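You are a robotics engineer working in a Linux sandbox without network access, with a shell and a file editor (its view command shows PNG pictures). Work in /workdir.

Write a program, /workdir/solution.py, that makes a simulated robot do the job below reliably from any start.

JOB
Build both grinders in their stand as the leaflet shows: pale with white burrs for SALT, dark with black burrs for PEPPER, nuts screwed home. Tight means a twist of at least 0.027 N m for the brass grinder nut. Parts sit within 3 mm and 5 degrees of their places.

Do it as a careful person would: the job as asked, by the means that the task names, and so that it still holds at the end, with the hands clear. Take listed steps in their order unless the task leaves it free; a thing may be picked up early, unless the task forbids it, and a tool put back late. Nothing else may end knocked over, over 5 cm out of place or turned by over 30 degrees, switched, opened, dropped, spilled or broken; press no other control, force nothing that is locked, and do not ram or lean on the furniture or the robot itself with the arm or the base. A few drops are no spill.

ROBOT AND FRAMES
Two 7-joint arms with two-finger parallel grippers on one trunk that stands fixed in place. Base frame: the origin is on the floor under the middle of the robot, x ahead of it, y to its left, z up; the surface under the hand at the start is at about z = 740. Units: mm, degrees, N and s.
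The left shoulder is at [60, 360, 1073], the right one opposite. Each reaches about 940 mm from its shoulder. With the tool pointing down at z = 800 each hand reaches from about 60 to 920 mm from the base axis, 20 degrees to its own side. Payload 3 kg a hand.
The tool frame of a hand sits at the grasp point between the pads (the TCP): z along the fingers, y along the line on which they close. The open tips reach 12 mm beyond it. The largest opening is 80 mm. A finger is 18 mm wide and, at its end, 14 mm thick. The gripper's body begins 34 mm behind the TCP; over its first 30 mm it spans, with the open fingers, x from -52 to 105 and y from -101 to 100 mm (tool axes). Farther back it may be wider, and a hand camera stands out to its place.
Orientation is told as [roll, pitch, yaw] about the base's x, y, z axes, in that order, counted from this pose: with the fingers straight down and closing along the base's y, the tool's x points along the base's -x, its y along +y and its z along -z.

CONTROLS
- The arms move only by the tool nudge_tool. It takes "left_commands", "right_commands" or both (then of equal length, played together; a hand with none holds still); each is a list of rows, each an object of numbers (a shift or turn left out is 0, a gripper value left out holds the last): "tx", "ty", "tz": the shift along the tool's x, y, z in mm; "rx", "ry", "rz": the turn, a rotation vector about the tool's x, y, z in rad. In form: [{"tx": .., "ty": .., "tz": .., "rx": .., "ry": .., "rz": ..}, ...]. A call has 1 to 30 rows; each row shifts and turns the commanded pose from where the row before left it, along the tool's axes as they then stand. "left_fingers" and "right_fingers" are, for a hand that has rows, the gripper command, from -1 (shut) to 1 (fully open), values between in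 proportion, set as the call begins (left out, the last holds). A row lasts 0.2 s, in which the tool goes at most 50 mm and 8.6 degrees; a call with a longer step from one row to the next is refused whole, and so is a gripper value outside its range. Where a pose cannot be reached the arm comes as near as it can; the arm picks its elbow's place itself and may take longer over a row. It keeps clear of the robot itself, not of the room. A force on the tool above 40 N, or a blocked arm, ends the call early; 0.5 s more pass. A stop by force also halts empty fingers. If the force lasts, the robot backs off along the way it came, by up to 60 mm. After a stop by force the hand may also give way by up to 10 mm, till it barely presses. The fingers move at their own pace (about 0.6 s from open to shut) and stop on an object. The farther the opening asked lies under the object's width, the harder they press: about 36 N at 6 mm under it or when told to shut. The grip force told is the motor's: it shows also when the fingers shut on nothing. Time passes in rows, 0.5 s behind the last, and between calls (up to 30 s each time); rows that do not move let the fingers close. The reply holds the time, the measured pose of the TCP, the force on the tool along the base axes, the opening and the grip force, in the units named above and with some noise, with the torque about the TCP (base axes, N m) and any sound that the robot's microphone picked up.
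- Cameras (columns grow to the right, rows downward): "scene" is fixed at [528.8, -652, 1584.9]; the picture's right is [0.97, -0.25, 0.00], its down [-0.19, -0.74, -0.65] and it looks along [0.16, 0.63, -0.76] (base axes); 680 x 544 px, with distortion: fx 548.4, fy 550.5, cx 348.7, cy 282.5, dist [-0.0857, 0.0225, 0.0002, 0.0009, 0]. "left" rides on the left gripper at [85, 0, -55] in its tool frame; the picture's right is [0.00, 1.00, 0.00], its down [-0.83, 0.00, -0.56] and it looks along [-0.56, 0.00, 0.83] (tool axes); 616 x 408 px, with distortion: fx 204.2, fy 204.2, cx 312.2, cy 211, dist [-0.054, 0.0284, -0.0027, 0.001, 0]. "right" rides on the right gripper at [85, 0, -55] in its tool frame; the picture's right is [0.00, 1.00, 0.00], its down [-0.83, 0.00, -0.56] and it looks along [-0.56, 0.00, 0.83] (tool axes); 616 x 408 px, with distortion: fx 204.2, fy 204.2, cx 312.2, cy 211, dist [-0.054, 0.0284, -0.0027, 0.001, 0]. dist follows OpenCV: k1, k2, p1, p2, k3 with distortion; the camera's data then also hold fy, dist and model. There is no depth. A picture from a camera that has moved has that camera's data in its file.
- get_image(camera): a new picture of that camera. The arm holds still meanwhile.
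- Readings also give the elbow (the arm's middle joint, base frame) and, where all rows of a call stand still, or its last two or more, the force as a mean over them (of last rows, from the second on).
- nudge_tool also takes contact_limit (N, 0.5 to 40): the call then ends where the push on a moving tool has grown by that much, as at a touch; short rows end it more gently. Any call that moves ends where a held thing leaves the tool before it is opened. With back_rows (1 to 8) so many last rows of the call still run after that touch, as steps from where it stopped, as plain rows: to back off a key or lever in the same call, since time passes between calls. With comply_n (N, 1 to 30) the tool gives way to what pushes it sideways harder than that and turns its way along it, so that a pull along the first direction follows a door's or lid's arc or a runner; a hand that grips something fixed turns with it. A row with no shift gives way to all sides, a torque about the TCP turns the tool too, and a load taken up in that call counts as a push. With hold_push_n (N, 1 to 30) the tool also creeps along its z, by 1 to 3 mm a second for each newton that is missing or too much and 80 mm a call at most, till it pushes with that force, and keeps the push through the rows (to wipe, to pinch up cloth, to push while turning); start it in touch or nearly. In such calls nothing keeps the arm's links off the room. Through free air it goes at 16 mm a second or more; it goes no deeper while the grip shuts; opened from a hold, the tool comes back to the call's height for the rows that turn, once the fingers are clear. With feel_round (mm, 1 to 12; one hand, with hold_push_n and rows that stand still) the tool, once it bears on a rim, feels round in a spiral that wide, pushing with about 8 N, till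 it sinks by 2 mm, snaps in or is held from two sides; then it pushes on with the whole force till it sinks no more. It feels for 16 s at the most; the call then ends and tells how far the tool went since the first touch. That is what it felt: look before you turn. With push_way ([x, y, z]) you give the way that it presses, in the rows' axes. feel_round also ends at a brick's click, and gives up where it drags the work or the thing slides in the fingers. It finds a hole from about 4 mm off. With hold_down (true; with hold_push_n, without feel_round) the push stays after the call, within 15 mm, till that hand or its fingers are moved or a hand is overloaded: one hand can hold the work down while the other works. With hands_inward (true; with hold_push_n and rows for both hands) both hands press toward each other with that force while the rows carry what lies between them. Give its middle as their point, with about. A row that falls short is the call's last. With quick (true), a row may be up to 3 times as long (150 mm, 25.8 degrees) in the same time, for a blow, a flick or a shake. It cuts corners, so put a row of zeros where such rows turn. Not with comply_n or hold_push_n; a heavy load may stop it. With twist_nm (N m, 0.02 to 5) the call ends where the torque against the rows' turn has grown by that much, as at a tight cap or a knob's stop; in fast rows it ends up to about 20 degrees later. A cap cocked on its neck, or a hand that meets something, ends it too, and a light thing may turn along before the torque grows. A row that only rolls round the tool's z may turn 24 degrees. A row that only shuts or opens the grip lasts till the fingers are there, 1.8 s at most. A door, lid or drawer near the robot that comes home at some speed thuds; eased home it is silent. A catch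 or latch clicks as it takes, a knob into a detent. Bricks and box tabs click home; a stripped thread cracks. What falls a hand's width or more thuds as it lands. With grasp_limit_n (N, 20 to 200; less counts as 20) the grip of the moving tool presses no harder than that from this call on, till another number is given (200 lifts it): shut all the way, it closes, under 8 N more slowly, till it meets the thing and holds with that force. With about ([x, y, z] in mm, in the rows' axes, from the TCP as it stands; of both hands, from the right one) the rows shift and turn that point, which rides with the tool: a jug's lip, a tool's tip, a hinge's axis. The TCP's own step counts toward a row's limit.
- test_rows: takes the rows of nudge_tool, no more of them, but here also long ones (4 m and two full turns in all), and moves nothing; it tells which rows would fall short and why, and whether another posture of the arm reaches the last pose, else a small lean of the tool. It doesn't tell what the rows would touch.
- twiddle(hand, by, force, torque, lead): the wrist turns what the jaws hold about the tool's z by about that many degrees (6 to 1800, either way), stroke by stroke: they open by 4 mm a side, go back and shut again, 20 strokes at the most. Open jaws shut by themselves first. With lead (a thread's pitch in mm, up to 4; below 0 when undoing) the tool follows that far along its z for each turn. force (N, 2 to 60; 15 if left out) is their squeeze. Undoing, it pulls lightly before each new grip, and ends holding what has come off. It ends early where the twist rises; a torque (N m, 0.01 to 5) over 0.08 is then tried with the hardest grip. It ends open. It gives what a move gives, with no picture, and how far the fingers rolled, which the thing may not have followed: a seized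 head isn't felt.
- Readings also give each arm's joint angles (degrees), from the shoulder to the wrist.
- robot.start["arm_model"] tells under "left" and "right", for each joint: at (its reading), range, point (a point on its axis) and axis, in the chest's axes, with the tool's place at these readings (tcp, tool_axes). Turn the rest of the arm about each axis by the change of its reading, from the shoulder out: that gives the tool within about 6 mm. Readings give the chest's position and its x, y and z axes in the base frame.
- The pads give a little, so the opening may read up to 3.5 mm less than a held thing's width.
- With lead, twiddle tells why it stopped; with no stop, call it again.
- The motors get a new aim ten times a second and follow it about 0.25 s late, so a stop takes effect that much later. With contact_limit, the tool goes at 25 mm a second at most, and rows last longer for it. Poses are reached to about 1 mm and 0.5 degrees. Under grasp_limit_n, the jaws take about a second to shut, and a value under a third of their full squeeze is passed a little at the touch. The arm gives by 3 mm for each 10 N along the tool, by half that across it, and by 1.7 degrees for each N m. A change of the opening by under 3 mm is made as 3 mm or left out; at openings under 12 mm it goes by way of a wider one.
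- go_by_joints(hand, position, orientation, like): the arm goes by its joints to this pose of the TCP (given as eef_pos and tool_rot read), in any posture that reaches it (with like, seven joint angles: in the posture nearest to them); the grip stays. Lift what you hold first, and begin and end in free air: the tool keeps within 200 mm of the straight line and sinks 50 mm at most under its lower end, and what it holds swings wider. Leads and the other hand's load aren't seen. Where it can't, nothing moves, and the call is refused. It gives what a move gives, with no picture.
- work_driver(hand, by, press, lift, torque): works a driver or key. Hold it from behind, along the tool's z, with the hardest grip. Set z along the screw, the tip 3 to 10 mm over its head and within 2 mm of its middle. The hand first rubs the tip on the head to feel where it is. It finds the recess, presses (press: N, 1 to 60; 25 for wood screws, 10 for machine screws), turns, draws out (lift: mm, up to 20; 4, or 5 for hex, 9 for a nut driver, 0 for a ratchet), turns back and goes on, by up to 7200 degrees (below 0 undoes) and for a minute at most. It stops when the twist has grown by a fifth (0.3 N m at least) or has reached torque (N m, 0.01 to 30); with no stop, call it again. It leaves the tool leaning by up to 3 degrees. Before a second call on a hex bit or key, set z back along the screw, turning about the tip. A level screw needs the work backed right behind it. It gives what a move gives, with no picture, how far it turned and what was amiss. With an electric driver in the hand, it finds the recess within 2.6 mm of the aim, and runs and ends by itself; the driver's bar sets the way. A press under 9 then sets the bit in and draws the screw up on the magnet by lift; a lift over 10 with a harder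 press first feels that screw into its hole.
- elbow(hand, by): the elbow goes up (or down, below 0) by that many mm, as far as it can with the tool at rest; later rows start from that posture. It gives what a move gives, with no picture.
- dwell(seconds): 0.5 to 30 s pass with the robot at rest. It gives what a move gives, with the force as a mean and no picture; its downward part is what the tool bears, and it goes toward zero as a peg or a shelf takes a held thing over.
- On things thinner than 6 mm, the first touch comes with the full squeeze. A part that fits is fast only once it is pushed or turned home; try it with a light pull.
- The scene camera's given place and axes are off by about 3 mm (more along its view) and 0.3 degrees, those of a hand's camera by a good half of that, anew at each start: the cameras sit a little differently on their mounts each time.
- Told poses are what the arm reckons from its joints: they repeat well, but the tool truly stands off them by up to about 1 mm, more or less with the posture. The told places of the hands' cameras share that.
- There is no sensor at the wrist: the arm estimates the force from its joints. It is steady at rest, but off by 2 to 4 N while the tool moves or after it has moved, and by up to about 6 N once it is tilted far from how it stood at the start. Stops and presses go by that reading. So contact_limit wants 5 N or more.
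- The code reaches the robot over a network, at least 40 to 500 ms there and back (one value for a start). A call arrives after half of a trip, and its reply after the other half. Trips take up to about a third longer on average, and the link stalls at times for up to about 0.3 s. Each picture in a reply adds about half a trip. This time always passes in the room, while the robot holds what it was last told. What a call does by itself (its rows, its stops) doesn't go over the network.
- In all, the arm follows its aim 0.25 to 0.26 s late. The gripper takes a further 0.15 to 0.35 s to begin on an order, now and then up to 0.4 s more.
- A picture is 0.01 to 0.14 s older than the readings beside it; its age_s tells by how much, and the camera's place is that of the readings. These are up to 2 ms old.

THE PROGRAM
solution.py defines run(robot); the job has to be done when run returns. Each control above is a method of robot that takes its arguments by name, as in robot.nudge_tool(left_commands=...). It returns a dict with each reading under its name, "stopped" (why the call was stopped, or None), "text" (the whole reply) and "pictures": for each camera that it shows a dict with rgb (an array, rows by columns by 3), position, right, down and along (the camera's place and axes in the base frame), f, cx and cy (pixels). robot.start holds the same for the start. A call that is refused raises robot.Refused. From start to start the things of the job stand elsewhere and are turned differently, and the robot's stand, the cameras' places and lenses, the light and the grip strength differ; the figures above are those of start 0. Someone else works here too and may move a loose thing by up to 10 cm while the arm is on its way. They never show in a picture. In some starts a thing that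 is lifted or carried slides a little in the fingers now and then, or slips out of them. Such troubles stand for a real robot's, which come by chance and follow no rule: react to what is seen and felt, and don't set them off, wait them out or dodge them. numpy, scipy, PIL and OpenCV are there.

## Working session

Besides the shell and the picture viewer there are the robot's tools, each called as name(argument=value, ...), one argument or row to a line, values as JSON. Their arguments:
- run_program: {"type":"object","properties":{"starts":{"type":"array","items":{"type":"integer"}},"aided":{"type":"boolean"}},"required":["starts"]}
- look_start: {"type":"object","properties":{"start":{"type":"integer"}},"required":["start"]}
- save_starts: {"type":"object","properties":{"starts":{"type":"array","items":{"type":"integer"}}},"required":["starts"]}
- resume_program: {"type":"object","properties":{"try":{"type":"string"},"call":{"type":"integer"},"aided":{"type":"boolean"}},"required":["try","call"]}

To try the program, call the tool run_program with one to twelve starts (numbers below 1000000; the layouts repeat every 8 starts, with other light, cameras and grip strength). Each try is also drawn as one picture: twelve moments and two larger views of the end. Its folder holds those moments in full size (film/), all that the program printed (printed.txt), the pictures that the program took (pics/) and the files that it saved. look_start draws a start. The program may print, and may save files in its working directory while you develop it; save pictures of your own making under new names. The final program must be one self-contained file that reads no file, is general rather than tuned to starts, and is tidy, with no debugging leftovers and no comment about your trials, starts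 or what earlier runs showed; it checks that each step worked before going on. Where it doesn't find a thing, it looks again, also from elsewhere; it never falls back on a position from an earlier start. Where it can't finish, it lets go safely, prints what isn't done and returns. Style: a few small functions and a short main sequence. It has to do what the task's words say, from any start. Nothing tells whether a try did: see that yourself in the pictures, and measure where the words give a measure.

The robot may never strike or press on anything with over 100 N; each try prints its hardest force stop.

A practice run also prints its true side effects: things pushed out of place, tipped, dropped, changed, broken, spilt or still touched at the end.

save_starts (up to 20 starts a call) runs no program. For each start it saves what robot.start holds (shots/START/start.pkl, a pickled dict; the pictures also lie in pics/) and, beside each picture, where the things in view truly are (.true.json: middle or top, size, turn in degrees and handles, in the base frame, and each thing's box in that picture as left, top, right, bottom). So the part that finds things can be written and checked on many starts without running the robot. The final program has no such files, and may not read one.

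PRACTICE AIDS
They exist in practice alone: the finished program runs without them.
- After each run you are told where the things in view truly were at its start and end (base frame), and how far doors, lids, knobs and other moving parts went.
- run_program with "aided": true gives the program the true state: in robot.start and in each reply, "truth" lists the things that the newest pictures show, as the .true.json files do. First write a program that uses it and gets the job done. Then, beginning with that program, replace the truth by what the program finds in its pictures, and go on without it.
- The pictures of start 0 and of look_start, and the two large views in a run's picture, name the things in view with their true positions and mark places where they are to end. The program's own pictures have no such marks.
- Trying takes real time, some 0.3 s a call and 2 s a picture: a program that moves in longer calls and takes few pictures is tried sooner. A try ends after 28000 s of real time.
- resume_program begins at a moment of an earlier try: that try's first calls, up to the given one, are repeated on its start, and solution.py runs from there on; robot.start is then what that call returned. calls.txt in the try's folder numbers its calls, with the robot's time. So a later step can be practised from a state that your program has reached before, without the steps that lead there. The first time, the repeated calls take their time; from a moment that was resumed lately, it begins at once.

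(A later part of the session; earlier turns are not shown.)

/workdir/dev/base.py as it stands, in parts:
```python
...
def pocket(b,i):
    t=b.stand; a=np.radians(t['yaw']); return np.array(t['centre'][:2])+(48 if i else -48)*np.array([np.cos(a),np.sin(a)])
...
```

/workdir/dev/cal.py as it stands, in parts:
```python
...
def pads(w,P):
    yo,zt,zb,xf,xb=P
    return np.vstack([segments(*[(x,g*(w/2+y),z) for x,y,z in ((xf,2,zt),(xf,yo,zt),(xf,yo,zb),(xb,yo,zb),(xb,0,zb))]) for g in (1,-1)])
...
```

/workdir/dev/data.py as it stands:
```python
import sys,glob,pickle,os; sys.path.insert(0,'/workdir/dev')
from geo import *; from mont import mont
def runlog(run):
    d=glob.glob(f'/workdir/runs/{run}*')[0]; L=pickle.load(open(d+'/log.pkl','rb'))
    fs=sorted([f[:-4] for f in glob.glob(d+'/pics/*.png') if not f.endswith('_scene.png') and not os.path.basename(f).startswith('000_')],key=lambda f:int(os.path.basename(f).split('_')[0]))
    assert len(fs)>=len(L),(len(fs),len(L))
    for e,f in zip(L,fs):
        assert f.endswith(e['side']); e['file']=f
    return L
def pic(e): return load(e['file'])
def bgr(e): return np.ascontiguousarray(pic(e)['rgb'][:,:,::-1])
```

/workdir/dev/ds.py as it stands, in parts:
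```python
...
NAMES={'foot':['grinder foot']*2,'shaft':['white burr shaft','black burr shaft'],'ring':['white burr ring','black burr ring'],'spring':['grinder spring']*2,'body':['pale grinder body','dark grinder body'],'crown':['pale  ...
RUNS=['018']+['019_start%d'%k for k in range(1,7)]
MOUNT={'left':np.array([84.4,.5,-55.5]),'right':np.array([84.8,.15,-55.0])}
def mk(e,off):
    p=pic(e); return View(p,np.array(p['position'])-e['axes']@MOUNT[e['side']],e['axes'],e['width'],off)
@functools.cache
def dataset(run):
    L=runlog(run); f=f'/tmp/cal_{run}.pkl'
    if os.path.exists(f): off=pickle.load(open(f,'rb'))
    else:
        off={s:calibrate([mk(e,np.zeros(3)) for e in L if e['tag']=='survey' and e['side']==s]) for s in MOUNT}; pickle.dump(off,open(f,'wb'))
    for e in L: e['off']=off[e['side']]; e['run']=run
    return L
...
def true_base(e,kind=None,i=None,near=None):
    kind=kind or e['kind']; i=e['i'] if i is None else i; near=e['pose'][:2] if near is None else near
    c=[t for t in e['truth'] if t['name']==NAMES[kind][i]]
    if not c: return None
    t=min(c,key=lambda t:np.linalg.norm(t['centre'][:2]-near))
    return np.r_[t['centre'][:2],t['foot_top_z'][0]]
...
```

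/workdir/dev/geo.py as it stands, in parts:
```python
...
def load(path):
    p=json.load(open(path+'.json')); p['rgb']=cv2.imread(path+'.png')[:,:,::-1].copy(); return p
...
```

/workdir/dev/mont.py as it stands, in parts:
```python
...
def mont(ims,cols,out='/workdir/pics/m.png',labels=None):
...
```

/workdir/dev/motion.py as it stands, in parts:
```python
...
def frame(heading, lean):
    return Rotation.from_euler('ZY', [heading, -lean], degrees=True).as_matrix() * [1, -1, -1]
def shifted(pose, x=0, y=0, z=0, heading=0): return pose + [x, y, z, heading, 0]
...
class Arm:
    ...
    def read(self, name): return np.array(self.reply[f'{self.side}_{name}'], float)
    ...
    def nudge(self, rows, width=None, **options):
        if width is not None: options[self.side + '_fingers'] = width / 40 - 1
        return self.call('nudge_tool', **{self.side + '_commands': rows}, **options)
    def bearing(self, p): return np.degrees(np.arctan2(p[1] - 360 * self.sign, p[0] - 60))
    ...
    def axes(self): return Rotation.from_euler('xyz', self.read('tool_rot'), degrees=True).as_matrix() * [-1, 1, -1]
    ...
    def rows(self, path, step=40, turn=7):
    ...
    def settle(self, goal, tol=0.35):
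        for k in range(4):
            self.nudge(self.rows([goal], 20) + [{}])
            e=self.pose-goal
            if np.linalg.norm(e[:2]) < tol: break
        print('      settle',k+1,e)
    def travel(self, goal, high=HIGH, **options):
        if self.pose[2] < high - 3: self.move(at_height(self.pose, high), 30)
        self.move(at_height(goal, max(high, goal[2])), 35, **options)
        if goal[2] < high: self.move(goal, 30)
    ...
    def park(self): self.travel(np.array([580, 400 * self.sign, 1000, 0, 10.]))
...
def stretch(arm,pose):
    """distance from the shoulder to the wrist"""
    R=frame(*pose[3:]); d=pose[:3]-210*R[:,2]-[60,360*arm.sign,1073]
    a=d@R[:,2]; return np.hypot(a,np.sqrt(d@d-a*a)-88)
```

```bash
cd /workdir && cat > dev/see.py <<'E'
import itertools
from typing import NamedTuple

import cv2
import numpy as np
from scipy.spatial.transform import Rotation

TABLE = 740.0
X, Y, Z, ROLL, PITCH, YAW = np.eye(6)

# Half sections of the round parts: (radius, height), up the outside and down the bore.
PROFILE = {
    'foot': [(27, 0), (27, 16), (21, 16), (21, 22), (18, 22), (18, 16), (5, 16), (5, 0)],
    'shaft': [(4, 0), (4, 14), (12, 14), (7.4, 29), (3.8, 29), (3.8, 131), (3, 131), (3, 142), (0, 142)],
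    'ring': [(16.6, 0), (16.6, 18), (13.2, 18), (13.2, 0)],
    'spring': [(7, 0), (7, 22), (5.4, 22), (5.4, 0)],
    'body': [(27, 0), (27, 19), (21.5, 46), (21.5, 57), (25, 80), (24.5, 90), (12.5, 90), (12.5, 0)],
    'crown': [(10, 0), (10, 7), (20.5, 7), (26.7, 17.7), (26.7, 27), (23.8, 32), (14.4, 39), (4.5, 39), (4.5, 0)],
    'nut': [(5, 0), (5, 4.5), (10, 4.5), (10, 13.7), (6.8, 17), (0, 17)],
}

# Colours against the table top: (lightness, warmth, yellowness).
TINT = {
    'table': (-0.15, -0.02, 0), 'stand': (0.09, 0.34, -0.01), 'block': (-0.4, 0.92, 0.04), 'steel': (0.02, 0.25, -0.03),
    'white': (0.25, 0.3, -0.01), 'black': (-1.9, -0.1, -0.02), 'dusky': (-1.15, 0.15, -0.03),
    'pale': (-0.05, 0.75, 0.05), 'dark': (-0.85, 0.65, -0.07), 'brass': (-0.2, 1.2, 0.24),
}

# How each part looks from above: rings of (inner radius, outer radius, colour).
LOOKS = {
    'foot': 2 * [[(7, 25, 'steel'), (32, 38, 'table')]],
    'shaft': [[(0, 9, burr), (16, 22, 'block')] for burr in ('white', 'dusky')],
    'ring': [[(0, 8, 'dusky'), (13, 16, 'white'), (22, 27, 'table')], [(0, 12, 'black'), (23, 28, 'table')]],
    'spring': 2 * [[(0, 5, 'dusky'), (12, 18, 'table')]],
    'body': [[(0, 22, wood), (36, 42, 'table')] for wood in ('pale', 'dark')],
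    'crown': [[(0, 22, wood), (32, 38, 'table')] for wood in ('pale', 'dark')],
    'nut': 2 * [[(0, 7, 'brass'), (14, 19, 'table')]],
}
CELL = 2.0
GRID = np.stack(np.meshgrid(np.arange(560, 1060, CELL), np.arange(-540, 540, CELL), TABLE + 18, indexing='ij'), -1)[:, :, 0]


def turn(degrees):
    return Rotation.from_euler('z', degrees, degrees=True).as_matrix()


def hand_boxes(opening):
    """Fingertips, finger bases, palm, fittings, camera and wrist as (low, high) corners in the tool frame."""
    gap = opening / 2
    finger = np.array([[(-10, gap, -8), (9, gap + 14, 12)], [(-11, gap + 6, -34), (11, gap + 27, -8)]])
    rest = [[(-22, -103, -65), (22, 103, -34)], [(-31, -103, -103), (31, 103, -65)], [(-52, -17, -73), (-28, 17, -37)],
            [(78, -15, -78), (110, 15, -43)], [(30, -6, -90), (80, 6, -60)], [(-45, -92, -175), (45, 92, -103)],
            [(-75, -75, -260), (75, 75, -175)]]
    return np.vstack([finger, np.sort(finger * [1, -1, 1], axis=1), rest])


class View:
    """A picture of a hand camera, with the place of the hand that took it."""

    def __init__(self, picture, tcp, axes, opening, offset):
        self.picture, self.tcp, self.axes, self.opening = picture, tcp, axes, opening
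        self.eye = np.array(picture['position']) + axes @ offset
        self.frame = np.array([picture['right'], picture['down'], picture['along']])
        image = cv2.GaussianBlur(picture['rgb'].astype(np.float32), (0, 0), 0.6) + 3
        blueness = image[..., 2] / image[..., 0]
        self.image = image / np.median(image[blueness >= np.quantile(blueness, 0.7)], axis=0)

    def project(self, points):
        p, (k1, k2, p1, p2, k3) = self.picture, self.picture['dist']
        local = (points - self.eye) @ self.frame.T
        x, y = np.moveaxis(local[..., :2] / np.maximum(local[..., 2:], 1), -1, 0)
        r2 = x * x + y * y
        bend = 1 + r2 * (k1 + r2 * (k2 + r2 * k3)) + 2 * (p1 * y + p2 * x)
        return np.stack([(x * bend + p2 * r2) * p['f'] + p['cx'], (y * bend + p1 * r2) * p['fy'] + p['cy']], -1)

    def shows(self, points):
        """Which points lie in the picture, and not behind the fingers or the palm."""
        pixels = self.project(points)
        seen = ((pixels > 4) & (pixels < np.array(self.image.shape[1::-1]) - 5)).all(-1)
        eye, ray = (self.eye - self.tcp) @ self.axes, (points - self.eye) @ self.axes + 1e-9
        for low, high in hand_boxes(self.opening)[:5]:
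            a, b = (low - self.opening / 40 - eye) / ray, (high + self.opening / 40 - eye) / ray
            seen &= np.minimum(a, b).max(-1).clip(0) > np.maximum(a, b).min(-1).clip(max=1)
        return seen

    def colour(self, pixels):
        return cv2.remap(self.image, pixels.astype(np.float32), None, cv2.INTER_LINEAR)

    def tint(self, points):
        mix = [[1 / 3, 1, -0.5], [1 / 3, 0, 1], [1 / 3, -1, -0.5]]
        return np.log(self.colour(self.project(points)).clip(0.01)) @ mix


def likeness(tints, name):
    return np.exp(-0.5 * (((tints - TINT[name]) / (0.45, 0.13, 0.08)) ** 2).sum(-1))


def segments(*corners):
    """Edge samples (point, direction) along a chain of straight lines."""
    edges = []
    for a, b in itertools.pairwise(np.array(corners, float)):
        length = np.linalg.norm(b - a)
        along = np.arange(0.5, length, max(1.2, length / 60))[:, None] / length
        edges.append(np.c_[a + along * (b - a), 0 * along + (b - a) / length])
    return np.vstack(edges)


def outline(profile, eye):
    """Edge samples (point, direction) on the silhouette and the creases of a round part, as seen from eye."""
    shape = np.array([(0, 0), *profile], float)
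    angle = np.linspace(0, 2 * np.pi, 72, endpoint=False)
    outward = np.c_[np.cos(angle), np.sin(angle), 0 * angle]
    around = np.cross([0, 0, 1], outward)
    points = shape[:, :1, None] * outward + shape[:, 1:, None] * [0, 0, 1]
    normal = np.cross(around, np.diff(points, axis=0))
    normal /= np.linalg.norm(normal, axis=-1, keepdims=True)
    facing = ((eye - points[:-1]) * normal).sum(-1) > 0
    sharp = (normal[1:] * normal[:-1]).sum(-1) < 0.5
    thinned = np.arange(72) % np.where(shape[1:-1, :1] < 0.4 * shape[:, 0].max(), 2, 1) == 0
    i, j = np.nonzero(thinned & ((facing[1:] != facing[:-1]) | (facing[1:] & sharp)))
    sides = [segments(*points[k + 1:k + 3, n]) for k, n in np.argwhere(facing[1:] != np.roll(facing[1:], 1, 1))]
    edges = np.vstack([np.c_[points[i + 1, j], around[j]], *sides])
    solid = cv2.fillPoly(np.zeros((400, 80), np.uint8), [np.int32(2 * shape[1:] + 0.5)], 1)
    ray = eye - edges[:, :3]
    path = edges[:, :3] + np.arange(1, 90)[:, None, None] * ray / np.linalg.norm(ray, axis=1)[:, None]
    cells = np.float32(2 * np.dstack([np.hypot(path[..., 0], path[..., 1]), path[..., 2]]))
    return edges[~cv2.remap(cv2.erode(solid, np.ones((3, 3))), cells, None, cv2.INTER_NEAREST).any(0)]


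def contrast(view, edges, base, moves, soft=0.25):
    """For each small move (shift, turn) of the edges about base, how plainly the picture shows each edge sample."""
    if len(edges) < 10:
        return np.zeros((len(moves), 0))
    run = view.project(base + edges[:, :3] + edges[:, 3:]) - view.project(base + edges[:, :3])
    across = 0.8 * run[:, ::-1] * [1, -1] / np.linalg.norm(run, axis=1)[:, None]
    turned = edges[:, :3] @ Rotation.from_rotvec(-moves[:, 3:], degrees=True).as_matrix()
    pixels = view.project(base + turned + moves[:, None, :3])
    step = np.linalg.norm(view.colour(pixels + across) - view.colour(pixels - across), axis=-1)
    return step / (step + soft)


def search(score, ways, steps):
    """The best mix of the given ways, each used between -1 and 1 times, and its score."""
    grid = np.array(list(itertools.product(np.linspace(-1, 1, 2 * steps + 1), repeat=len(ways)))) @ ways
    near = np.array(list(itertools.product((0, -1, 1), repeat=len(ways)))) @ ways / steps
    best = grid[score(grid).argmax()]
    for size in 0.7 ** np.arange(2, 10):
        values = score(best + size * near)
        best = best + size * near[values.argmax()]
    return best, values.max()


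def fit(views, edges_for, base, ways, steps=8):
    """The move that lays a thing's edges best on the pictures, and how well (0 to 1)."""
    models = [(view, edges_for(view.eye - base)) for view in views]
    models = [(view, edges[view.shows(base + edges[:, :3])]) for view, edges in models]

    def score(moves):
        marks = np.hstack([contrast(view, edges, base, moves) for view, edges in models])
        return marks.sum(1) / max(marks.shape[1], 40)

    return search(score, np.array(ways), steps)


def locate(views, kind, base, ways, steps=8):
    move, quality = fit(views, lambda eye: outline(PROFILE[kind], eye), base, ways, steps)
    return base + move[:3], quality


def camera_offset(view):
    """How far the camera sits off its told place, in the tool frame, from where it sees the finger pads."""
    pad = np.array([(8.5, 2, 9.3), (8.5, 9.5, 9.3), (8.5, 9.5, -4.8), (-10.6, 9.5, -4.8), (-10.6, 0, -4.8)])
    pad[:, 1] += view.opening / 2
    edges = np.vstack([segments(*(pad * [1, side, 1]) @ view.axes.T) for side in (1, -1)])
    move, _ = search(lambda moves: contrast(view, edges, view.tcp, moves, 0.6).mean(1), 7 * np.array([X, Y, Z]), 9)
    return -move[:3] @ view.axes


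def plan_view(views):
    """The table from straight above: the tint of each cell, and whether any picture shows bare table there."""
    layers = []
    for view in views:
        ray = GRID - view.eye
        seen = view.shows(GRID) & (np.hypot(ray[..., 0], ray[..., 1]) < -1.05 * ray[..., 2])
        layers.append(np.where(seen[..., None], view.tint(GRID), np.nan))
    layers = np.ma.masked_invalid(layers)
    return np.ma.median(layers, axis=0).filled(0), likeness(layers, 'table').max(0).filled(1) > 0.3


def match(plan, patches):
    """How well each cell fits the middle of a pattern of (mask, colour) patches."""
    return np.prod([cv2.filter2D(likeness(plan, tint), -1, mask / mask.sum()).clip(0) for mask, tint in patches], axis=0)


def find_stand(views, plan):
    """The stand's middle and the direction from its SALT pocket to its PEPPER pocket."""
    cells = np.stack(np.mgrid[-64:65, -64:65], -1) * CELL
    found = []
    for yaw in range(0, 180, 4):
        u, v = np.moveaxis(abs(cells @ turn(yaw)[:2, :2]), -1, 0)
        beyond = np.maximum(u - 105, v - 44)
        score = match(plan, [((beyond < -2) & (np.hypot(u - 50, v) > 31), 'stand'), (abs(beyond - 9) < 4, 'table')])
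        found.append((score.max(), yaw, score.argmax()))
    score, yaw, cell = max(found)
    middle = GRID.reshape(-1, 3)[cell] * [1, 1, 0] + [0, 0, TABLE]
    middle, yaw, quality = fit_stand(views, middle, yaw)
    dots = [[middle + turn(yaw + flip) @ (end * 92, -31, 22) for end in (-1, 1)] for flip in (0, 180)]
    light = plan[tuple(np.int32((np.array(dots) - GRID[0, 0]) / CELL + 0.5).T[:2])][..., 0]
    return middle, yaw + 180 * (light[0] - light[1]).argmax(), score, quality, light[0] - light[1]


def fit_stand(views, middle, yaw):
    rim = segments(*[turn(yaw) @ (105 * u, 44 * v, 22) for u, v in ((1, 1), (-1, 1), (-1, -1), (1, -1), (1, 1))])
    move, quality = fit(views, lambda eye: rim, middle, [5 * X, 5 * Y, 3 * YAW], 4)
    return middle + move[:3], yaw + move[5], quality


def candidates(plan, rings, count=3):
    radius = np.hypot(*np.mgrid[-22:23, -22:23]) * CELL
    score = match(plan, [((radius >= inner) & (radius <= outer), tint) for inner, outer, tint in rings])
    for _ in range(count):
        cell = np.unravel_index(score.argmax(), score.shape)
        yield GRID[cell][:2], score[cell]
        score[np.linalg.norm(GRID - GRID[cell], axis=-1) < 2 * rings[0][1] + 8] = 0
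E
python3 - <<'E'
s=open('/workdir/dev/ds.py').read()
s=s.replace("calibrate([mk(e,np.zeros(3)) for e in L if e['tag']=='survey' and e['side']==s])","np.median([camera_offset(mk(e,np.zeros(3))) for e in L if e['tag']=='survey' and e['side']==s][:3],0)").replace("/tmp/cal_","/tmp/cal2_")
s+="SURV=['021_start%d'%k for k in range(16,28)]\n"
open('/workdir/dev/ds.py','w').write(s)
E
cat > /tmp/c.py <<'E'
import sys,time; sys.path.insert(0,'/workdir/dev')
from ds import *
from collections import defaultdict
R=defaultdict(list); ims=[]
for r in SURV+RUNS[1:]:
    S=[e for e in dataset(r) if e['tag']=='survey']; V=[view(e) for e in S]; t0=time.time()
    plan,free=plan_view(V); t1=time.time(); T={(t['name'],tuple(t['centre'])):t for e in S for t in e['truth']}
    st=[t for t in T.values() if t['name']=='grinder stand'][0]
    m,yaw,sc,q,li=find_stand(V,plan); print(r,(m-st['centre'])[:2],'%.1f %.2f %.2f'%((yaw-st['yaw']+180)%360-180,sc,q),li,'%.1f %.1f'%(t1-t0,time.time()-t1))
    ims.append(np.uint8(free[::-1,::-1]*255))
    for k in LOOKS:
        for i in (0,1):
            if i and NAMES[k][0]==NAMES[k][1]: continue
            for xy,sc in candidates(plan,LOOKS[k][i],4):
                t=min(T.values(),key=lambda t:np.linalg.norm(t['centre'][:2]-xy)+20*(t['name']=='shaft block')); d=np.linalg.norm(t['centre'][:2]-xy)
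                near=sorted(V,key=lambda v:np.linalg.norm(v.eye[:2]-xy))[:4]
                b,q=locate(near,k,np.r_[xy,747 if k=='shaft' else 740],[8*X,8*Y],6) if sc>.03 else (np.r_[xy,0],0)
                R[NAMES[k][i],t['name'] if d<15 else 'none'].append([sc,q,d,np.linalg.norm(b[:2]-t['centre'][:2])])
for k in sorted(R):
    a=np.array(R[k])
    if a[:,0].max()>.02: print(k,len(a),'score %.2f-%.2f q %.2f-%.2f'%(a[:,0].min(),a[:,0].max(),a[:,1].min(),a[:,1].max()),'err %.1f %.1f'%(a[:,2].max(),a[:,3].max()) if k[0]==k[1] else '')
mont(ims[:12],3,'/tmp/a.png')
E
time python3 /tmp/c.py
```

```text
021_start16 [-0.2   1.47] 0.0 0.67 0.49 [-0.13  1.03] 1.7 1.3
021_start17 [1.55 0.92] 0.4 0.62 0.54 [0.03 1.01] 1.8 1.4
021_start18 [-0.64 -0.59] 0.3 0.62 0.57 [-0.02  1.11] 1.7 1.2
021_start19 [-0.28  0.44] -0.4 0.60 0.55 [-0.14  1.18] 1.5 1.3
021_start20 [0.2  1.58] -0.6 0.72 0.49 [-0.12  1.19] 1.7 1.2
021_start21 [0.01 0.06] -0.1 0.63 0.56 [-0.16  1.25] 1.6 1.2
021_start22 [0.49 0.58] 0.2 0.71 0.58 [-0.03  1.08] 1.4 1.2
021_start23 [-0.26 -0.62] -0.2 0.69 0.55 [-0.15  1.25] 1.7 1.3
021_start24 [-0.81  0.42] -0.0 0.64 0.56 [-0.09  1.22] 1.5 1.1
021_start25 [0.89 0.17] 0.1 0.54 0.53 [-0.02  1.04] 1.5 1.1
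021_start26 [-0.27 -0.01] 0.2 0.59 0.58 [0.04 1.03] 1.5 1.2
021_start27 [-0.49  0.84] -0.5 0.61 0.55 [-0.12  1.14] 1.6 1.2
019_start1 [ 1.09 -0.63] 0.2 0.64 0.58 [0.04 1.04] 1.0 1.1
019_start2 [0.11 0.74] 0.4 0.61 0.58 [0.   1.05] 1.0 1.0
019_start3 [0.86 0.95] -0.3 0.60 0.60 [-0.15  1.29] 1.1 1.1
019_start4 [-0.33  0.3 ] -0.3 0.76 0.60 [-0.04  1.08] 1.0 1.1
019_start5 [0.41 0.43] -0.2 0.63 0.62 [-0.19  1.3 ] 1.1 1.2
019_start6 [0.14 0.86] 0.1 0.72 0.56 [-0.11  1.16] 1.1 1.1
('black burr ring', 'black burr ring') 18 score 0.38-0.71 q 0.45-0.55 err 2.8 1.9
('black burr ring', 'grinder spring') 26 score 0.00-0.03 q 0.00-0.24 
('black burr ring', 'none') 10 score 0.00-0.05 q 0.00-0.27 
('black burr ring', 'white burr ring') 18 score 0.01-0.08 q 0.00-0.76 
('black burr shaft', 'black burr shaft') 18 score 0.16-0.54 q 0.41-0.49 err 3.6 2.6
('black burr shaft', 'none') 54 score 0.04-0.11 q 0.15-0.27 
('brass grinder nut', 'brass grinder nut') 36 score 0.16-0.36 q 0.48-0.66 err 7.0 2.8
('dark grinder body', 'dark grinder body') 18 score 0.36-0.58 q 0.43-0.51 err 5.4 2.4
('dark grinder body', 'dark grinder crown') 18 score 0.67-0.80 q 0.19-0.25 
('dark grinder body', 'none') 36 score 0.11-0.28 q 0.13-0.27 
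('dark grinder crown', 'dark grinder body') 18 score 0.27-0.46 q 0.22-0.27 
('dark grinder crown', 'dark grinder crown') 18 score 0.62-0.75 q 0.46-0.56 err 3.2 2.1
('dark grinder crown', 'none') 36 score 0.11-0.27 q 0.14-0.33 
('grinder foot', 'grinder foot') 36 score 0.56-0.85 q 0.43-0.56 err 4.1 2.4
('grinder foot', 'none') 18 score 0.31-0.45 q 0.12-0.20 
('grinder foot', 'white burr ring') 18 score 0.32-0.43 q 0.34-0.42 
('grinder spring', 'black burr ring') 6 score 0.33-0.39 q 0.25-0.31 
('grinder spring', 'grinder spring') 36 score 0.49-0.86 q 0.45-0.63 err 6.7 2.3
('grinder spring', 'none') 30 score 0.26-0.46 q 0.24-0.36 
('pale grinder body', 'none') 37 score 0.35-0.41 q 0.21-0.26 
('pale grinder body', 'pale grinder body') 17 score 0.37-0.56 q 0.34-0.62 err 14.0 4.1
('pale grinder body', 'pale grinder crown') 18 score 0.53-0.72 q 0.23-0.32 
('pale grinder crown', 'none') 43 score 0.30-0.42 q 0.22-0.36 
('pale grinder crown', 'pale grinder body') 11 score 0.31-0.42 q 0.23-0.35 
('pale grinder crown', 'pale grinder crown') 18 score 0.49-0.66 q 0.62-0.70 err 3.0 1.7
('white burr ring', 'grinder foot') 4 score 0.04-0.06 q 0.37-0.42 
('white burr ring', 'grinder spring') 18 score 0.04-0.08 q 0.20-0.27 
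('white burr ring', 'none') 32 score 0.03-0.07 q 0.16-0.27 
('white burr ring', 'white burr ring') 18 score 0.38-0.61 q 0.66-0.76 err 3.0 2.3
('white burr shaft', 'none') 54 score 0.06-0.10 q 0.15-0.34 
('white burr shaft', 'white burr shaft') 18 score 0.51-0.79 q 0.43-0.54 err 4.1 2.7
real	1m38.256s
user	1m33.:00s
sys	0m4.157s
```

View /tmp/a.png

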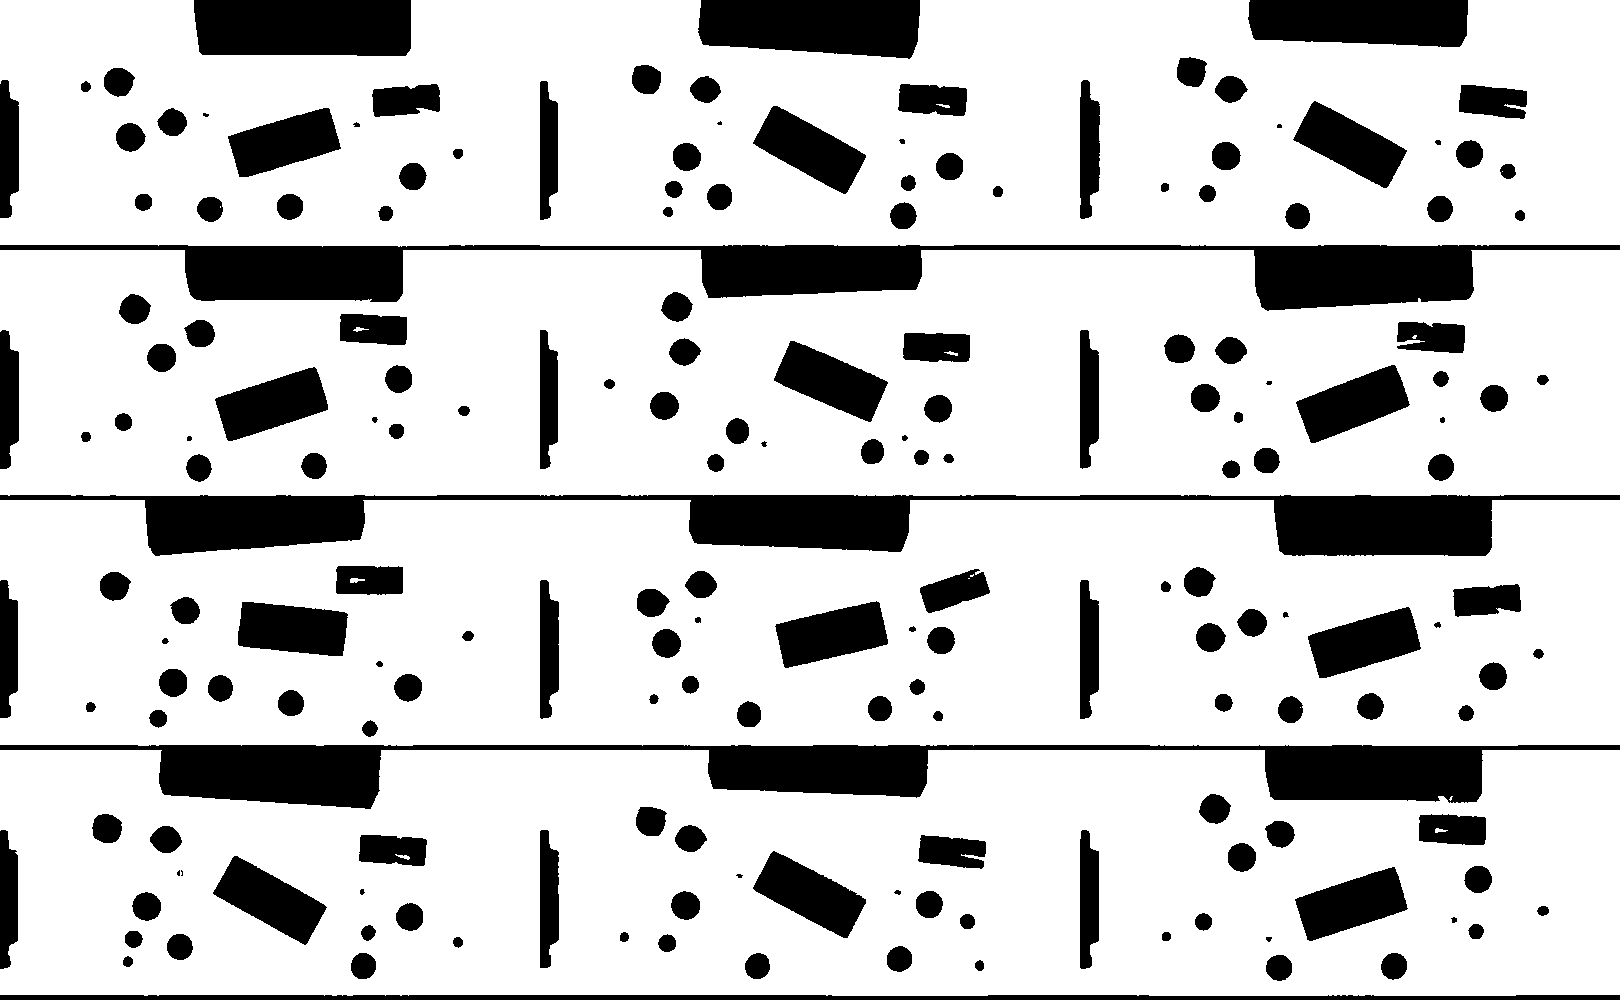

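```bash
cd /workdir && python3 - <<'E'
s=open('/workdir/dev/see.py').read()
a=s.index("def plan_view(views):")
s=s[:a]+'''def plan_view(views):
    """The table from straight above: a map for each colour. A cell is bare table if any one picture shows it so."""
    layers = []
    for view in views:
        ray = GRID - view.eye
        seen = view.shows(GRID) & (np.hypot(ray[..., 0], ray[..., 1]) < -1.05 * ray[..., 2])
        layers.append(np.where(seen[..., None], view.tint(GRID), np.nan))
    layers = np.ma.masked_invalid(layers)
    tints = np.ma.median(layers, axis=0).filled(0)
    plan = {name: likeness(tints, name) for name in TINT}
    plan['table'] = 1.0 * (likeness(layers, 'table').max(0).filled(1) > 0.3)
    plan['solid'] = 1 - plan['table']
    return plan


def match(plan, patches):
    """How well each cell fits the middle of a pattern of (mask, colour) patches."""
    return np.prod([cv2.filter2D(plan[tint], -1, mask / mask.sum()).clip(0) for mask, tint in patches], axis=0)


def fit_stand(views, middle, yaw):
    rim = segments(*[turn(yaw) @ (105 * u, 44 * v, 22) for u, v in ((1, 1), (-1, 1), (-1, -1), (1, -1), (1, 1))])
    move, quality = fit(views, lambda eye: rim, middle, [5 * X, 5 * Y, 3 * YAW], 4)
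    return middle + move[:3], yaw + move[5], quality


def find_stand(views, plan):
    """The stand's middle, the direction from its SALT pocket (white dot) to its PEPPER pocket, and the fit."""
    cells = np.stack(np.mgrid[-64:65, -64:65], -1) * CELL
    found = []
    for yaw in range(0, 180, 4):
        u, v = np.moveaxis(abs(cells @ turn(yaw)[:2, :2]), -1, 0)
        beyond = np.maximum(u - 105, v - 44)
        score = match(plan, [((beyond < -2) & (np.hypot(u - 50, v) > 31), 'stand'), (abs(beyond - 7) < 4, 'table')])
        found.append((score.max(), yaw, score.argmax()))
    _, yaw, cell = max(found)
    middle, yaw, quality = fit_stand(views, np.r_[GRID.reshape(-1, 3)[cell, :2], TABLE], yaw)

    def marks(yaw):
        dots = middle + np.array([[(-92, -31, 22), (92, -31, 22)]]) @ turn(yaw).T
        return sum((view.tint(dots)[..., 0] @ [1, -1]).sum() for view in views if view.shows(dots).all())

    return middle, max((yaw, yaw - 180), key=marks), quality


def sightings(views, plan, kind, i):
    """The likeliest places of a loose part, as (merit, place of its underside)."""
    radius = np.hypot(*np.mgrid[-22:23, -22:23]) * CELL
    score = match(plan, [((radius >= inner) & (radius <= outer), tint) for inner, outer, tint in LOOKS[kind][i]])
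    for _ in range(4):
        cell = np.unravel_index(score.argmax(), score.shape)
        near = sorted(views, key=lambda view: np.linalg.norm(view.eye - GRID[cell]))[:4]
        base, quality = locate(near, kind, np.r_[GRID[cell][:2], TABLE + 7 * (kind == 'shaft')], [7 * X, 7 * Y], 5)
        yield score[cell], quality, base
        score[np.linalg.norm(GRID - GRID[cell], axis=-1) < 25] = 0
'''
import re
s=re.sub(r"LOOKS = \{.*?\n\}\n",'''LOOKS = {
    'foot': 2 * [[(7, 25, 'steel'), (20, 26, 'solid'), (30, 35, 'table')]],
    'shaft': [[(0, 9, burr), (16, 22, 'block')] for burr in ('white', 'dusky')],
    'ring': [[(0, 8, 'dusky'), (13, 16, 'white'), (20, 25, 'table')], [(0, 12, 'black'), (20, 25, 'table')]],
    'spring': 2 * [[(0, 5, 'dusky'), (9, 15, 'table')]],
    'body': [[(0, 22, wood), (22, 27, 'solid'), (31, 36, 'table')] for wood in ('pale', 'dark')],
    'crown': [[(0, 22, wood), (22, 27, 'solid'), (30, 35, 'table')] for wood in ('pale', 'dark')],
    'nut': 2 * [[(0, 7, 'brass'), (13, 18, 'table')]],
}
''',s,flags=re.S)
s=s.replace("'brass': (-0.2, 1.2, 0.24)","'brass': (-0.2, 1.2, 0.24)")
s=s.replace("    return np.exp(-0.5 * (((tints - TINT[name]) / (0.45, 0.13, 0.08)) ** 2).sum(-1))","    spread = np.add((0.45, 0.12, 0.07), 0.12 * np.abs(TINT[name]))\n    return np.exp(-0.5 * (((tints - TINT[name]) / spread) ** 2).sum(-1))")
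open('/workdir/dev/see.py','w').write(s)
E
cat > /tmp/c.py <<'E'
import sys,time; sys.path.insert(0,'/workdir/dev')
from ds import *
from collections import defaultdict
R=defaultdict(list); ims=[]
for r in SURV+RUNS[1:]:
    S=[e for e in dataset(r) if e['tag']=='survey']; V=[view(e) for e in S]; t0=time.time()
    plan=plan_view(V); t1=time.time(); T={(t['name'],tuple(t['centre'])):t for e in S for t in e['truth']}
    st=[t for t in T.values() if t['name']=='grinder stand'][0]
    m,yaw,q=find_stand(V,plan); R['stand','stand'].append([1,q,np.linalg.norm((m-st['centre'])[:2]),abs((yaw-st['yaw']+180)%360-180)])
    for k in LOOKS:
        for i in (0,1):
            if i and NAMES[k][0]==NAMES[k][1]: continue
            for sc,q,b in sightings(V,plan,k,i):
                xy=b[:2]; t=min(T.values(),key=lambda t:np.linalg.norm(t['centre'][:2]-xy)+20*(t['name']=='shaft block')); d=np.linalg.norm(t['centre'][:2]-xy)
                R[NAMES[k][i],t['name'] if d<10 else 'none'].append([sc,q,d,0])
for k in sorted(R):
    a=np.array(R[k])
    if a[:,0].max()>.08: print(k,len(a),'score %.2f-%.2f q %.2f-%.2f'%(a[:,0].min(),a[:,0].max(),a[:,1].min(),a[:,1].max()),'err %.1f %.1f'%(a[:,2].max(),a[:,3].max()) if k[0]==k[1] else '')
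E
cat > /tmp/d.py <<'E'
import sys,time; sys.path.insert(0,'/workdir/dev')
from ds import *
from collections import defaultdict
R=defaultdict(list)
for r in RUNS:
    for e in dataset(r):
        if e['tag']=='gripped':
            v=view(e); k=e['kind']; b,q=locate([v],k,np.r_[v.tcp[:2],747 if k=='shaft' else 740],[4*X,4*Y]); rel=(b-v.tcp)@turn(e['pose'][3])
            R[k,'0grip'].append([*rel[:2],0,0,q,0])
        if e['tag'] in('lifted','target','entry'):
            t=true_base(e)
            if t[2]<750: continue
            v=view(e); H=turn(e['pose'][3]); b=v.tcp+H@rel; f,s=np.r_[H[:,0],0,0,0],np.r_[H[:,1],0,0,0]; p=np.r_[0,0,0,H[:,1]]
            ed=lambda eye:outline(PROFILE[k],eye)
            m0,q0=fit([v],ed,b,[.01*f],1)
            m,q=fit([v],ed,b,[4*f,1.5*s],6); R[k,'1xy'].append([*(m[:3]@H),0,q,q-q0])
            m,q=fit([v],ed,b,[3*f,4*Z,1*s],4); R[k,'2xyz'].append([*(m[:3]@H),0,q,q-q0])
            m,q=fit([v],ed,b,[3*f,4*Z,6*p,1*s],3); R[k,'3full'].append([*(m[:3]@H),m[3:]@H[:,1],q,q-q0])
for k in sorted(R):
    a=np.array(R[k]); print(k,len(a),'mean',a.mean(0),'sd',a.std(0)[:4],'max',abs(a).max(0)[[0,1,2,3,5]],'minq %.2f'%a[:,4].min())
E
export OMP_NUM_THREADS=1 OPENBLAS_NUM_THREADS=1; time (python3 /tmp/c.py > /tmp/p1.txt 2>&1 & python3 /tmp/d.py > /tmp/p2.txt 2>&1; wait); cat /tmp/p1.txt /tmp/p2.txt
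```

```text
('black burr ring', 'black burr ring') 18 score 0.41-0.84 q 0.45-0.55 err 1.9 0.0
('black burr ring', 'grinder spring') 13 score 0.06-0.09 q 0.20-0.24 
('black burr ring', 'none') 32 score 0.05-0.22 q 0.14-0.31 
('black burr ring', 'white burr ring') 9 score 0.06-0.12 q 0.66-0.76 
('black burr shaft', 'black burr shaft') 18 score 0.22-0.60 q 0.41-0.49 err 2.6 0.0
('black burr shaft', 'none') 54 score 0.09-0.15 q 0.15-0.27 
('brass grinder nut', 'brass grinder nut') 36 score 0.43-0.75 q 0.48-0.66 err 2.9 0.0
('dark grinder body', 'dark grinder body') 18 score 0.76-0.88 q 0.43-0.51 err 2.4 0.0
('dark grinder body', 'dark grinder crown') 18 score 0.84-0.91 q 0.19-0.25 
('dark grinder body', 'none') 33 score 0.12-0.19 q 0.16-0.28 
('dark grinder body', 'pale grinder body') 3 score 0.14-0.16 q 0.54-0.55 
('dark grinder crown', 'dark grinder body') 18 score 0.75-0.87 q 0.21-0.29 
('dark grinder crown', 'dark grinder crown') 18 score 0.83-0.91 q 0.46-0.56 err 2.0 0.0
('dark grinder crown', 'none') 34 score 0.12-0.19 q 0.16-0.34 
('dark grinder crown', 'pale grinder body') 2 score 0.13-0.14 q 0.29-0.31 
('grinder foot', 'grinder foot') 36 score 0.64-0.93 q 0.44-0.56 err 2.4 0.0
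('grinder foot', 'none') 36 score 0.21-0.31 q 0.22-0.31 
('grinder spring', 'black burr ring') 2 score 0.51-0.51 q 0.26-0.27 
('grinder spring', 'grinder spring') 36 score 0.68-0.96 q 0.45-0.63 err 2.4 0.0
('grinder spring', 'none') 34 score 0.39-0.61 q 0.16-0.31 
('pale grinder body', 'none') 36 score 0.23-0.36 q 0.21-0.26 
('pale grinder body', 'pale grinder body') 18 score 0.68-0.93 q 0.52-0.62 err 2.7 0.0
('pale grinder body', 'pale grinder crown') 18 score 0.79-0.88 q 0.23-0.32 
('pale grinder crown', 'none') 36 score 0.23-0.36 q 0.23-0.34 
('pale grinder crown', 'pale grinder body') 18 score 0.62-0.89 q 0.27-0.35 
('pale grinder crown', 'pale grinder crown') 18 score 0.78-0.88 q 0.62-0.70 err 1.8 0.0
('stand', 'stand') 18 score 1.00-1.00 q 0.49-0.62 err 1.8 0.6
('white burr ring', 'grinder spring') 17 score 0.09-0.19 q 0.20-0.27 
('white burr ring', 'none') 37 score 0.07-0.15 q 0.15-0.27 
('white burr ring', 'white burr ring') 18 score 0.46-0.74 q 0.66-0.76 err 2.3 0.0
('white burr shaft', 'none') 54 score 0.11-0.21 q 0.16-0.36 
('white burr shaft', 'white burr shaft') 18 score 0.71-0.86 q 0.43-0.54 err 2.8 0.0
('body', '0grip') 12 mean [0.05 0.11 0.   0.   0.47 0.  ] sd [0.56 0.15 0.   0.  ] max [1.2  0.36 0.   0.   0.  ] minq 0.43
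('body', '1xy') 36 mean [-0.17 -0.03  0.    0.    0.47  0.02] sd [0.23 0.32 0.   0.  ] max [0.69 0.87 0.   0.   0.09] minq 0.40
('body', '2xyz') 36 mean [-0.21 -0.02 -0.15  0.    0.47  0.02] sd [0.25 0.36 0.64 0.  ] max [0.91 1.01 1.49 0.   0.09] minq 0.40
('body', '3full') 36 mean [-0.13 -0.04 -0.11 -0.05  0.48  0.02] sd [1.66 0.35 0.7  1.1 ] max [3.36 0.95 1.43 2.   0.09] minq 0.41
('crown', '0grip') 8 mean [-0.42 -0.11  0.    0.    0.51  0.  ] sd [0.53 0.15 0.   0.  ] max [1.22 0.33 0.   0.   0.  ] minq 0.41
('crown', '1xy') 24 mean [0.   0.01 0.   0.   0.54 0.02] sd [0.3  0.29 0.   0.  ] max [0.64 0.57 0.   0.   0.04] minq 0.49
('crown', '2xyz') 24 mean [0.77 0.07 1.03 0.   0.58 0.06] sd [0.43 0.19 0.41 0.  ] max [1.49 0.38 1.55 0.   0.11] minq 0.52
('crown', '3full') 24 mean [ 0.93  0.06  0.98 -0.37  0.58  0.06] sd [0.65 0.2  0.33 0.79] max [2.38 0.39 1.45 2.   0.11] minq 0.52
('foot', '0grip') 14 mean [-0.14  0.06  0.    0.    0.49  0.  ] sd [0.58 0.14 0.   0.  ] max [1.15 0.35 0.   0.   0.  ] minq 0.45
('foot', '1xy') 42 mean [-0.35  0.15  0.    0.    0.48  0.01] sd [0.4  0.34 0.   0.  ] max [1.12 0.72 0.   0.   0.04] minq 0.42
('foot', '2xyz') 42 mean [-0.69  0.17 -0.59  0.    0.48  0.02] sd [0.94 0.34 1.22 0.  ] max [3.36 1.06 4.62 0.   0.04] minq 0.42
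('foot', '3full') 42 mean [-1.31  0.2  -0.78  1.74  0.5   0.03] sd [0.68 0.31 0.87 0.52] max [3.21 1.09 4.11 2.84 0.06] minq 0.43
('nut', '0grip') 4 mean [-0.27  0.03  0.    0.    0.5   0.  ] sd [0.32 0.12 0.   0.  ] max [0.74 0.23 0.   0.   0.  ] minq 0.47
('nut', '1xy') 12 mean [-0.1  -0.06  0.    0.    0.59  0.01] sd [0.23 0.12 0.   0.  ] max [0.51 0.31 0.   0.   0.03] minq 0.48
('nut', '2xyz') 12 mean [-0.18  0.   -0.3   0.    0.61  0.02] sd [1.08 0.13 1.76 0.  ] max [2.26 0.34 3.65 0.   0.07] minq 0.52
('nut', '3full') 12 mean [-0.48  0.   -0.67  0.49  0.61  0.02] sd [0.99 0.13 1.71 3.55] max [2.42 0.32 3.92 6.5  0.08] minq 0.52
('ring', '0grip') 14 mean [-0.54  0.22  0.    0.    0.43  0.  ] sd [0.38 0.33 0.   0.  ] max [0.92 0.62 0.   0.   0.  ] minq 0.31
('ring', '1xy') 39 mean [ 0.01 -0.26  0.    0.    0.45  0.02] sd [0.28 0.49 0.   0.  ] max [0.92 1.29 0.   0.   0.06] minq 0.35
('ring', '2xyz') 39 mean [-0.39 -0.23 -0.59  0.    0.45  0.02] sd [0.59 0.5  0.79 0.  ] max [1.55 1.31 2.32 0.   0.06] minq 0.35
('ring', '3full') 39 mean [ 0.16 -0.18 -0.21 -1.32  0.46  0.03] sd [0.63 0.38 0.88 1.08] max [1.52 0.97 2.35 3.5  0.06] minq 0.36
('shaft', '0grip') 14 mean [ 0.7  -0.03  0.    0.    0.46  0.  ] sd [0.8  0.19 0.   0.  ] max [1.67 0.52 0.   0.   0.  ] minq 0.42
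('shaft', '1xy') 42 mean [0.29 0.09 0.   0.   0.5  0.02] sd [0.55 0.29 0.   0.  ] max [2.03 0.64 0.   0.   0.09] minq 0.44
('shaft', '2xyz') 42 mean [-0.57  0.09 -1.95  0.    0.51  0.03] sd [0.78 0.28 1.58 0.  ] max [2.28 0.6  5.36 0.   0.1 ] minq 0.44
('shaft', '3full') 42 mean [-0.48  0.11 -2.36 -0.24  0.52  0.03] sd [0.96 0.28 1.56 0.91] max [3.49 0.62 6.   2.98 0.1 ] minq 0.44
('spring', '0grip') 12 mean [ 0.37 -0.24  0.    0.    0.44  0.  ] sd [1.07 0.37 0.   0.  ] max [3.32 0.82 0.   0.   0.  ] minq 0.39
('spring', '1xy') 36 mean [-0.47  0.12  0.    0.    0.51  0.04] sd [1.33 0.44 0.   0.  ] max [4.51 1.3  0.   0.   0.22] minq 0.43
('spring', '2xyz') 36 mean [-2.04  0.2  -1.97  0.    0.52  0.05] sd [1.26 0.38 1.21 0.  ] max [4.15 0.81 4.87 0.   0.22] minq 0.43
('spring', '3full') 36 mean [-2.16  0.28 -2.26 -0.99  0.53  0.07] sd [1.58 0.49 2.22 3.64] max [4.54 1.25 5.92 6.06 0.21] minq 0.46
real	1m13.645s
user	1m41.273s
sys	0m5.293s
```

```bash
cd /workdir && cat > dev/probe.py <<'E'
def run(robot):
    arms=[Arm(robot,'left'),Arm(robot,'right')]
    arms[1].park(); a=arms[0]; a.nudge([{}]); xy=np.array([816,2.]); b=a.bearing(xy)
    def ok(path): return 'short' not in robot.test_rows(left_commands=a.rows(path,900,30))['text']
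    for lean,mid in ((15,0),(25,0),(35,0),(-10,180),(-15,180),(-20,180)):
        p=np.r_[xy,915,b+mid,lean]; a.travel(p); 
        print(lean,a.read('joint angles').round(),a.pose-p,'%.0f'%stretch(a,p),[(d,round(stretch(a,shifted(p,heading=d)))) for d in (-80,-70,-60,-50,-40,-30,30,40,50,60,70,80) if ok([shifted(p,heading=d)])])
        if lean==25:
            for d in (-40,50):
                a.move(shifted(p,heading=d)); print('   at',d,a.pose-p,a.read('joint angles').round()); a.move(p)
    p=np.r_[760,20,915,a.bearing([760,20])+180,0]; a.travel(p); a.settle(p)
    for row in ({'rz':.41,'tz':.05},{'rz':.41}):
        try: t=a.reply['t']; a.nudge([row]*5); print(row,a.reply['t']-t,a.pose-p,a.read('joint angles').round()); a.nudge([{'rz':-.41}]*10); print(a.pose-p,a.read('joint angles').round()); a.nudge([{'rz':.41}]*5)
        except robot.Refused as e: print(row,str(e)[:200])
E
cat dev/motion.py dev/probe.py > solution.py
cat > /tmp/d.py <<'E'
import sys,time; sys.path.insert(0,'/workdir/dev')
from ds import *
from collections import defaultdict
D=[]
for r in SURV+RUNS:
    L=dataset(r); d=glob.glob(f'/workdir/runs/{r}*')[0]
    for side in MOUNT:
        e=[e for e in L if e['side']==side][0]; p=load(f'{d}/pics/000_{side}'); R=np.diag([-1.,1,-1])
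        F=np.array([p['right'],p['down'],p['along']]); p2=pic(e); F2=np.array([p2['right'],p2['down'],p2['along']]); R=F.T@F2@e['axes']
        D.append(camera_offset(View(p,np.array(p['position'])-R@MOUNT[side],R,80,np.zeros(3)))-e['off'])
D=np.array(D); print('start-vs-survey calibration',D.mean(0),D.std(0),abs(D).max(0))
def bare(v,k,b):
    r,z=max(PROFILE[k]); a=np.linspace(0,2*np.pi,24,endpoint=False); P=b+np.c_[.7*r*np.cos(a),.7*r*np.sin(a),0*a+z]
    if not v.shows(P).all(): return None
    return (likeness(v.tint(P[None]),'table')>.4).mean()
R=defaultdict(list)
for r in RUNS:
    for e in dataset(r):
        if e['tag'] in('hover','low'):
            v=view(e)
            for t in e['truth']:
                for k in NAMES:
                    if t['name'] in NAMES[k] and t['foot_top_z'][0]<750:
                        b=np.r_[t['centre'][:2],t['foot_top_z'][0]]; ray=b-v.eye
                        if np.hypot(*ray[:2])>-1.0*ray[2]: continue
                        x=bare(v,k,b+[.7,-.7,0]); y=bare(v,k,b+[max(PROFILE[k])[0]*1.2+8,10,0])
                        if x is not None and y is not None: R[t['name']].append([x,y])
for k in R: a=np.array(R[k]); print(k,len(a),'present',np.quantile(a[:,0],[.5,.9,.99,1]),'moved',np.quantile(a[:,1],[0,.1,.25,.5]))
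E
python3 /tmp/d.py
```

```text
start-vs-survey calibration [ 0.05 -0.08  0.08] [0.1  0.1  0.12] [0.26 0.31 0.35]
grinder foot 31 present [0. 0. 0. 0.] moved [0.67 0.71 0.79 0.83]
white burr ring 25 present [0. 0. 0. 0.] moved [0.75 0.79 0.79 0.92]
pale grinder crown 30 present [0. 0. 0. 0.] moved [0.71 0.79 0.79 0.79]
black burr ring 20 present [0. 0. 0. 0.] moved [0.58 0.75 0.75 0.83]
grinder spring 71 present [0.   0.29 0.46 0.46] moved [0.42 0.79 1.   1.  ]
white burr shaft 14 present [0. 0. 0. 0.] moved [0. 0. 0. 0.]
black burr shaft 28 present [0. 0. 0. 0.] moved [0. 0. 0. 0.]
brass grinder nut 62 present [0. 0. 0. 0.] moved [0.   0.75 0.97 1.  ]
dark grinder body 19 present [0.   0.   0.03 0.04] moved [0.   0.3  0.65 0.79]
dark grinder crown 31 present [0. 0. 0. 0.] moved [0.54 0.75 0.79 0.79]
pale grinder body 21 present [0. 0. 0. 0.] moved [0.   0.5  0.58 0.75]
```

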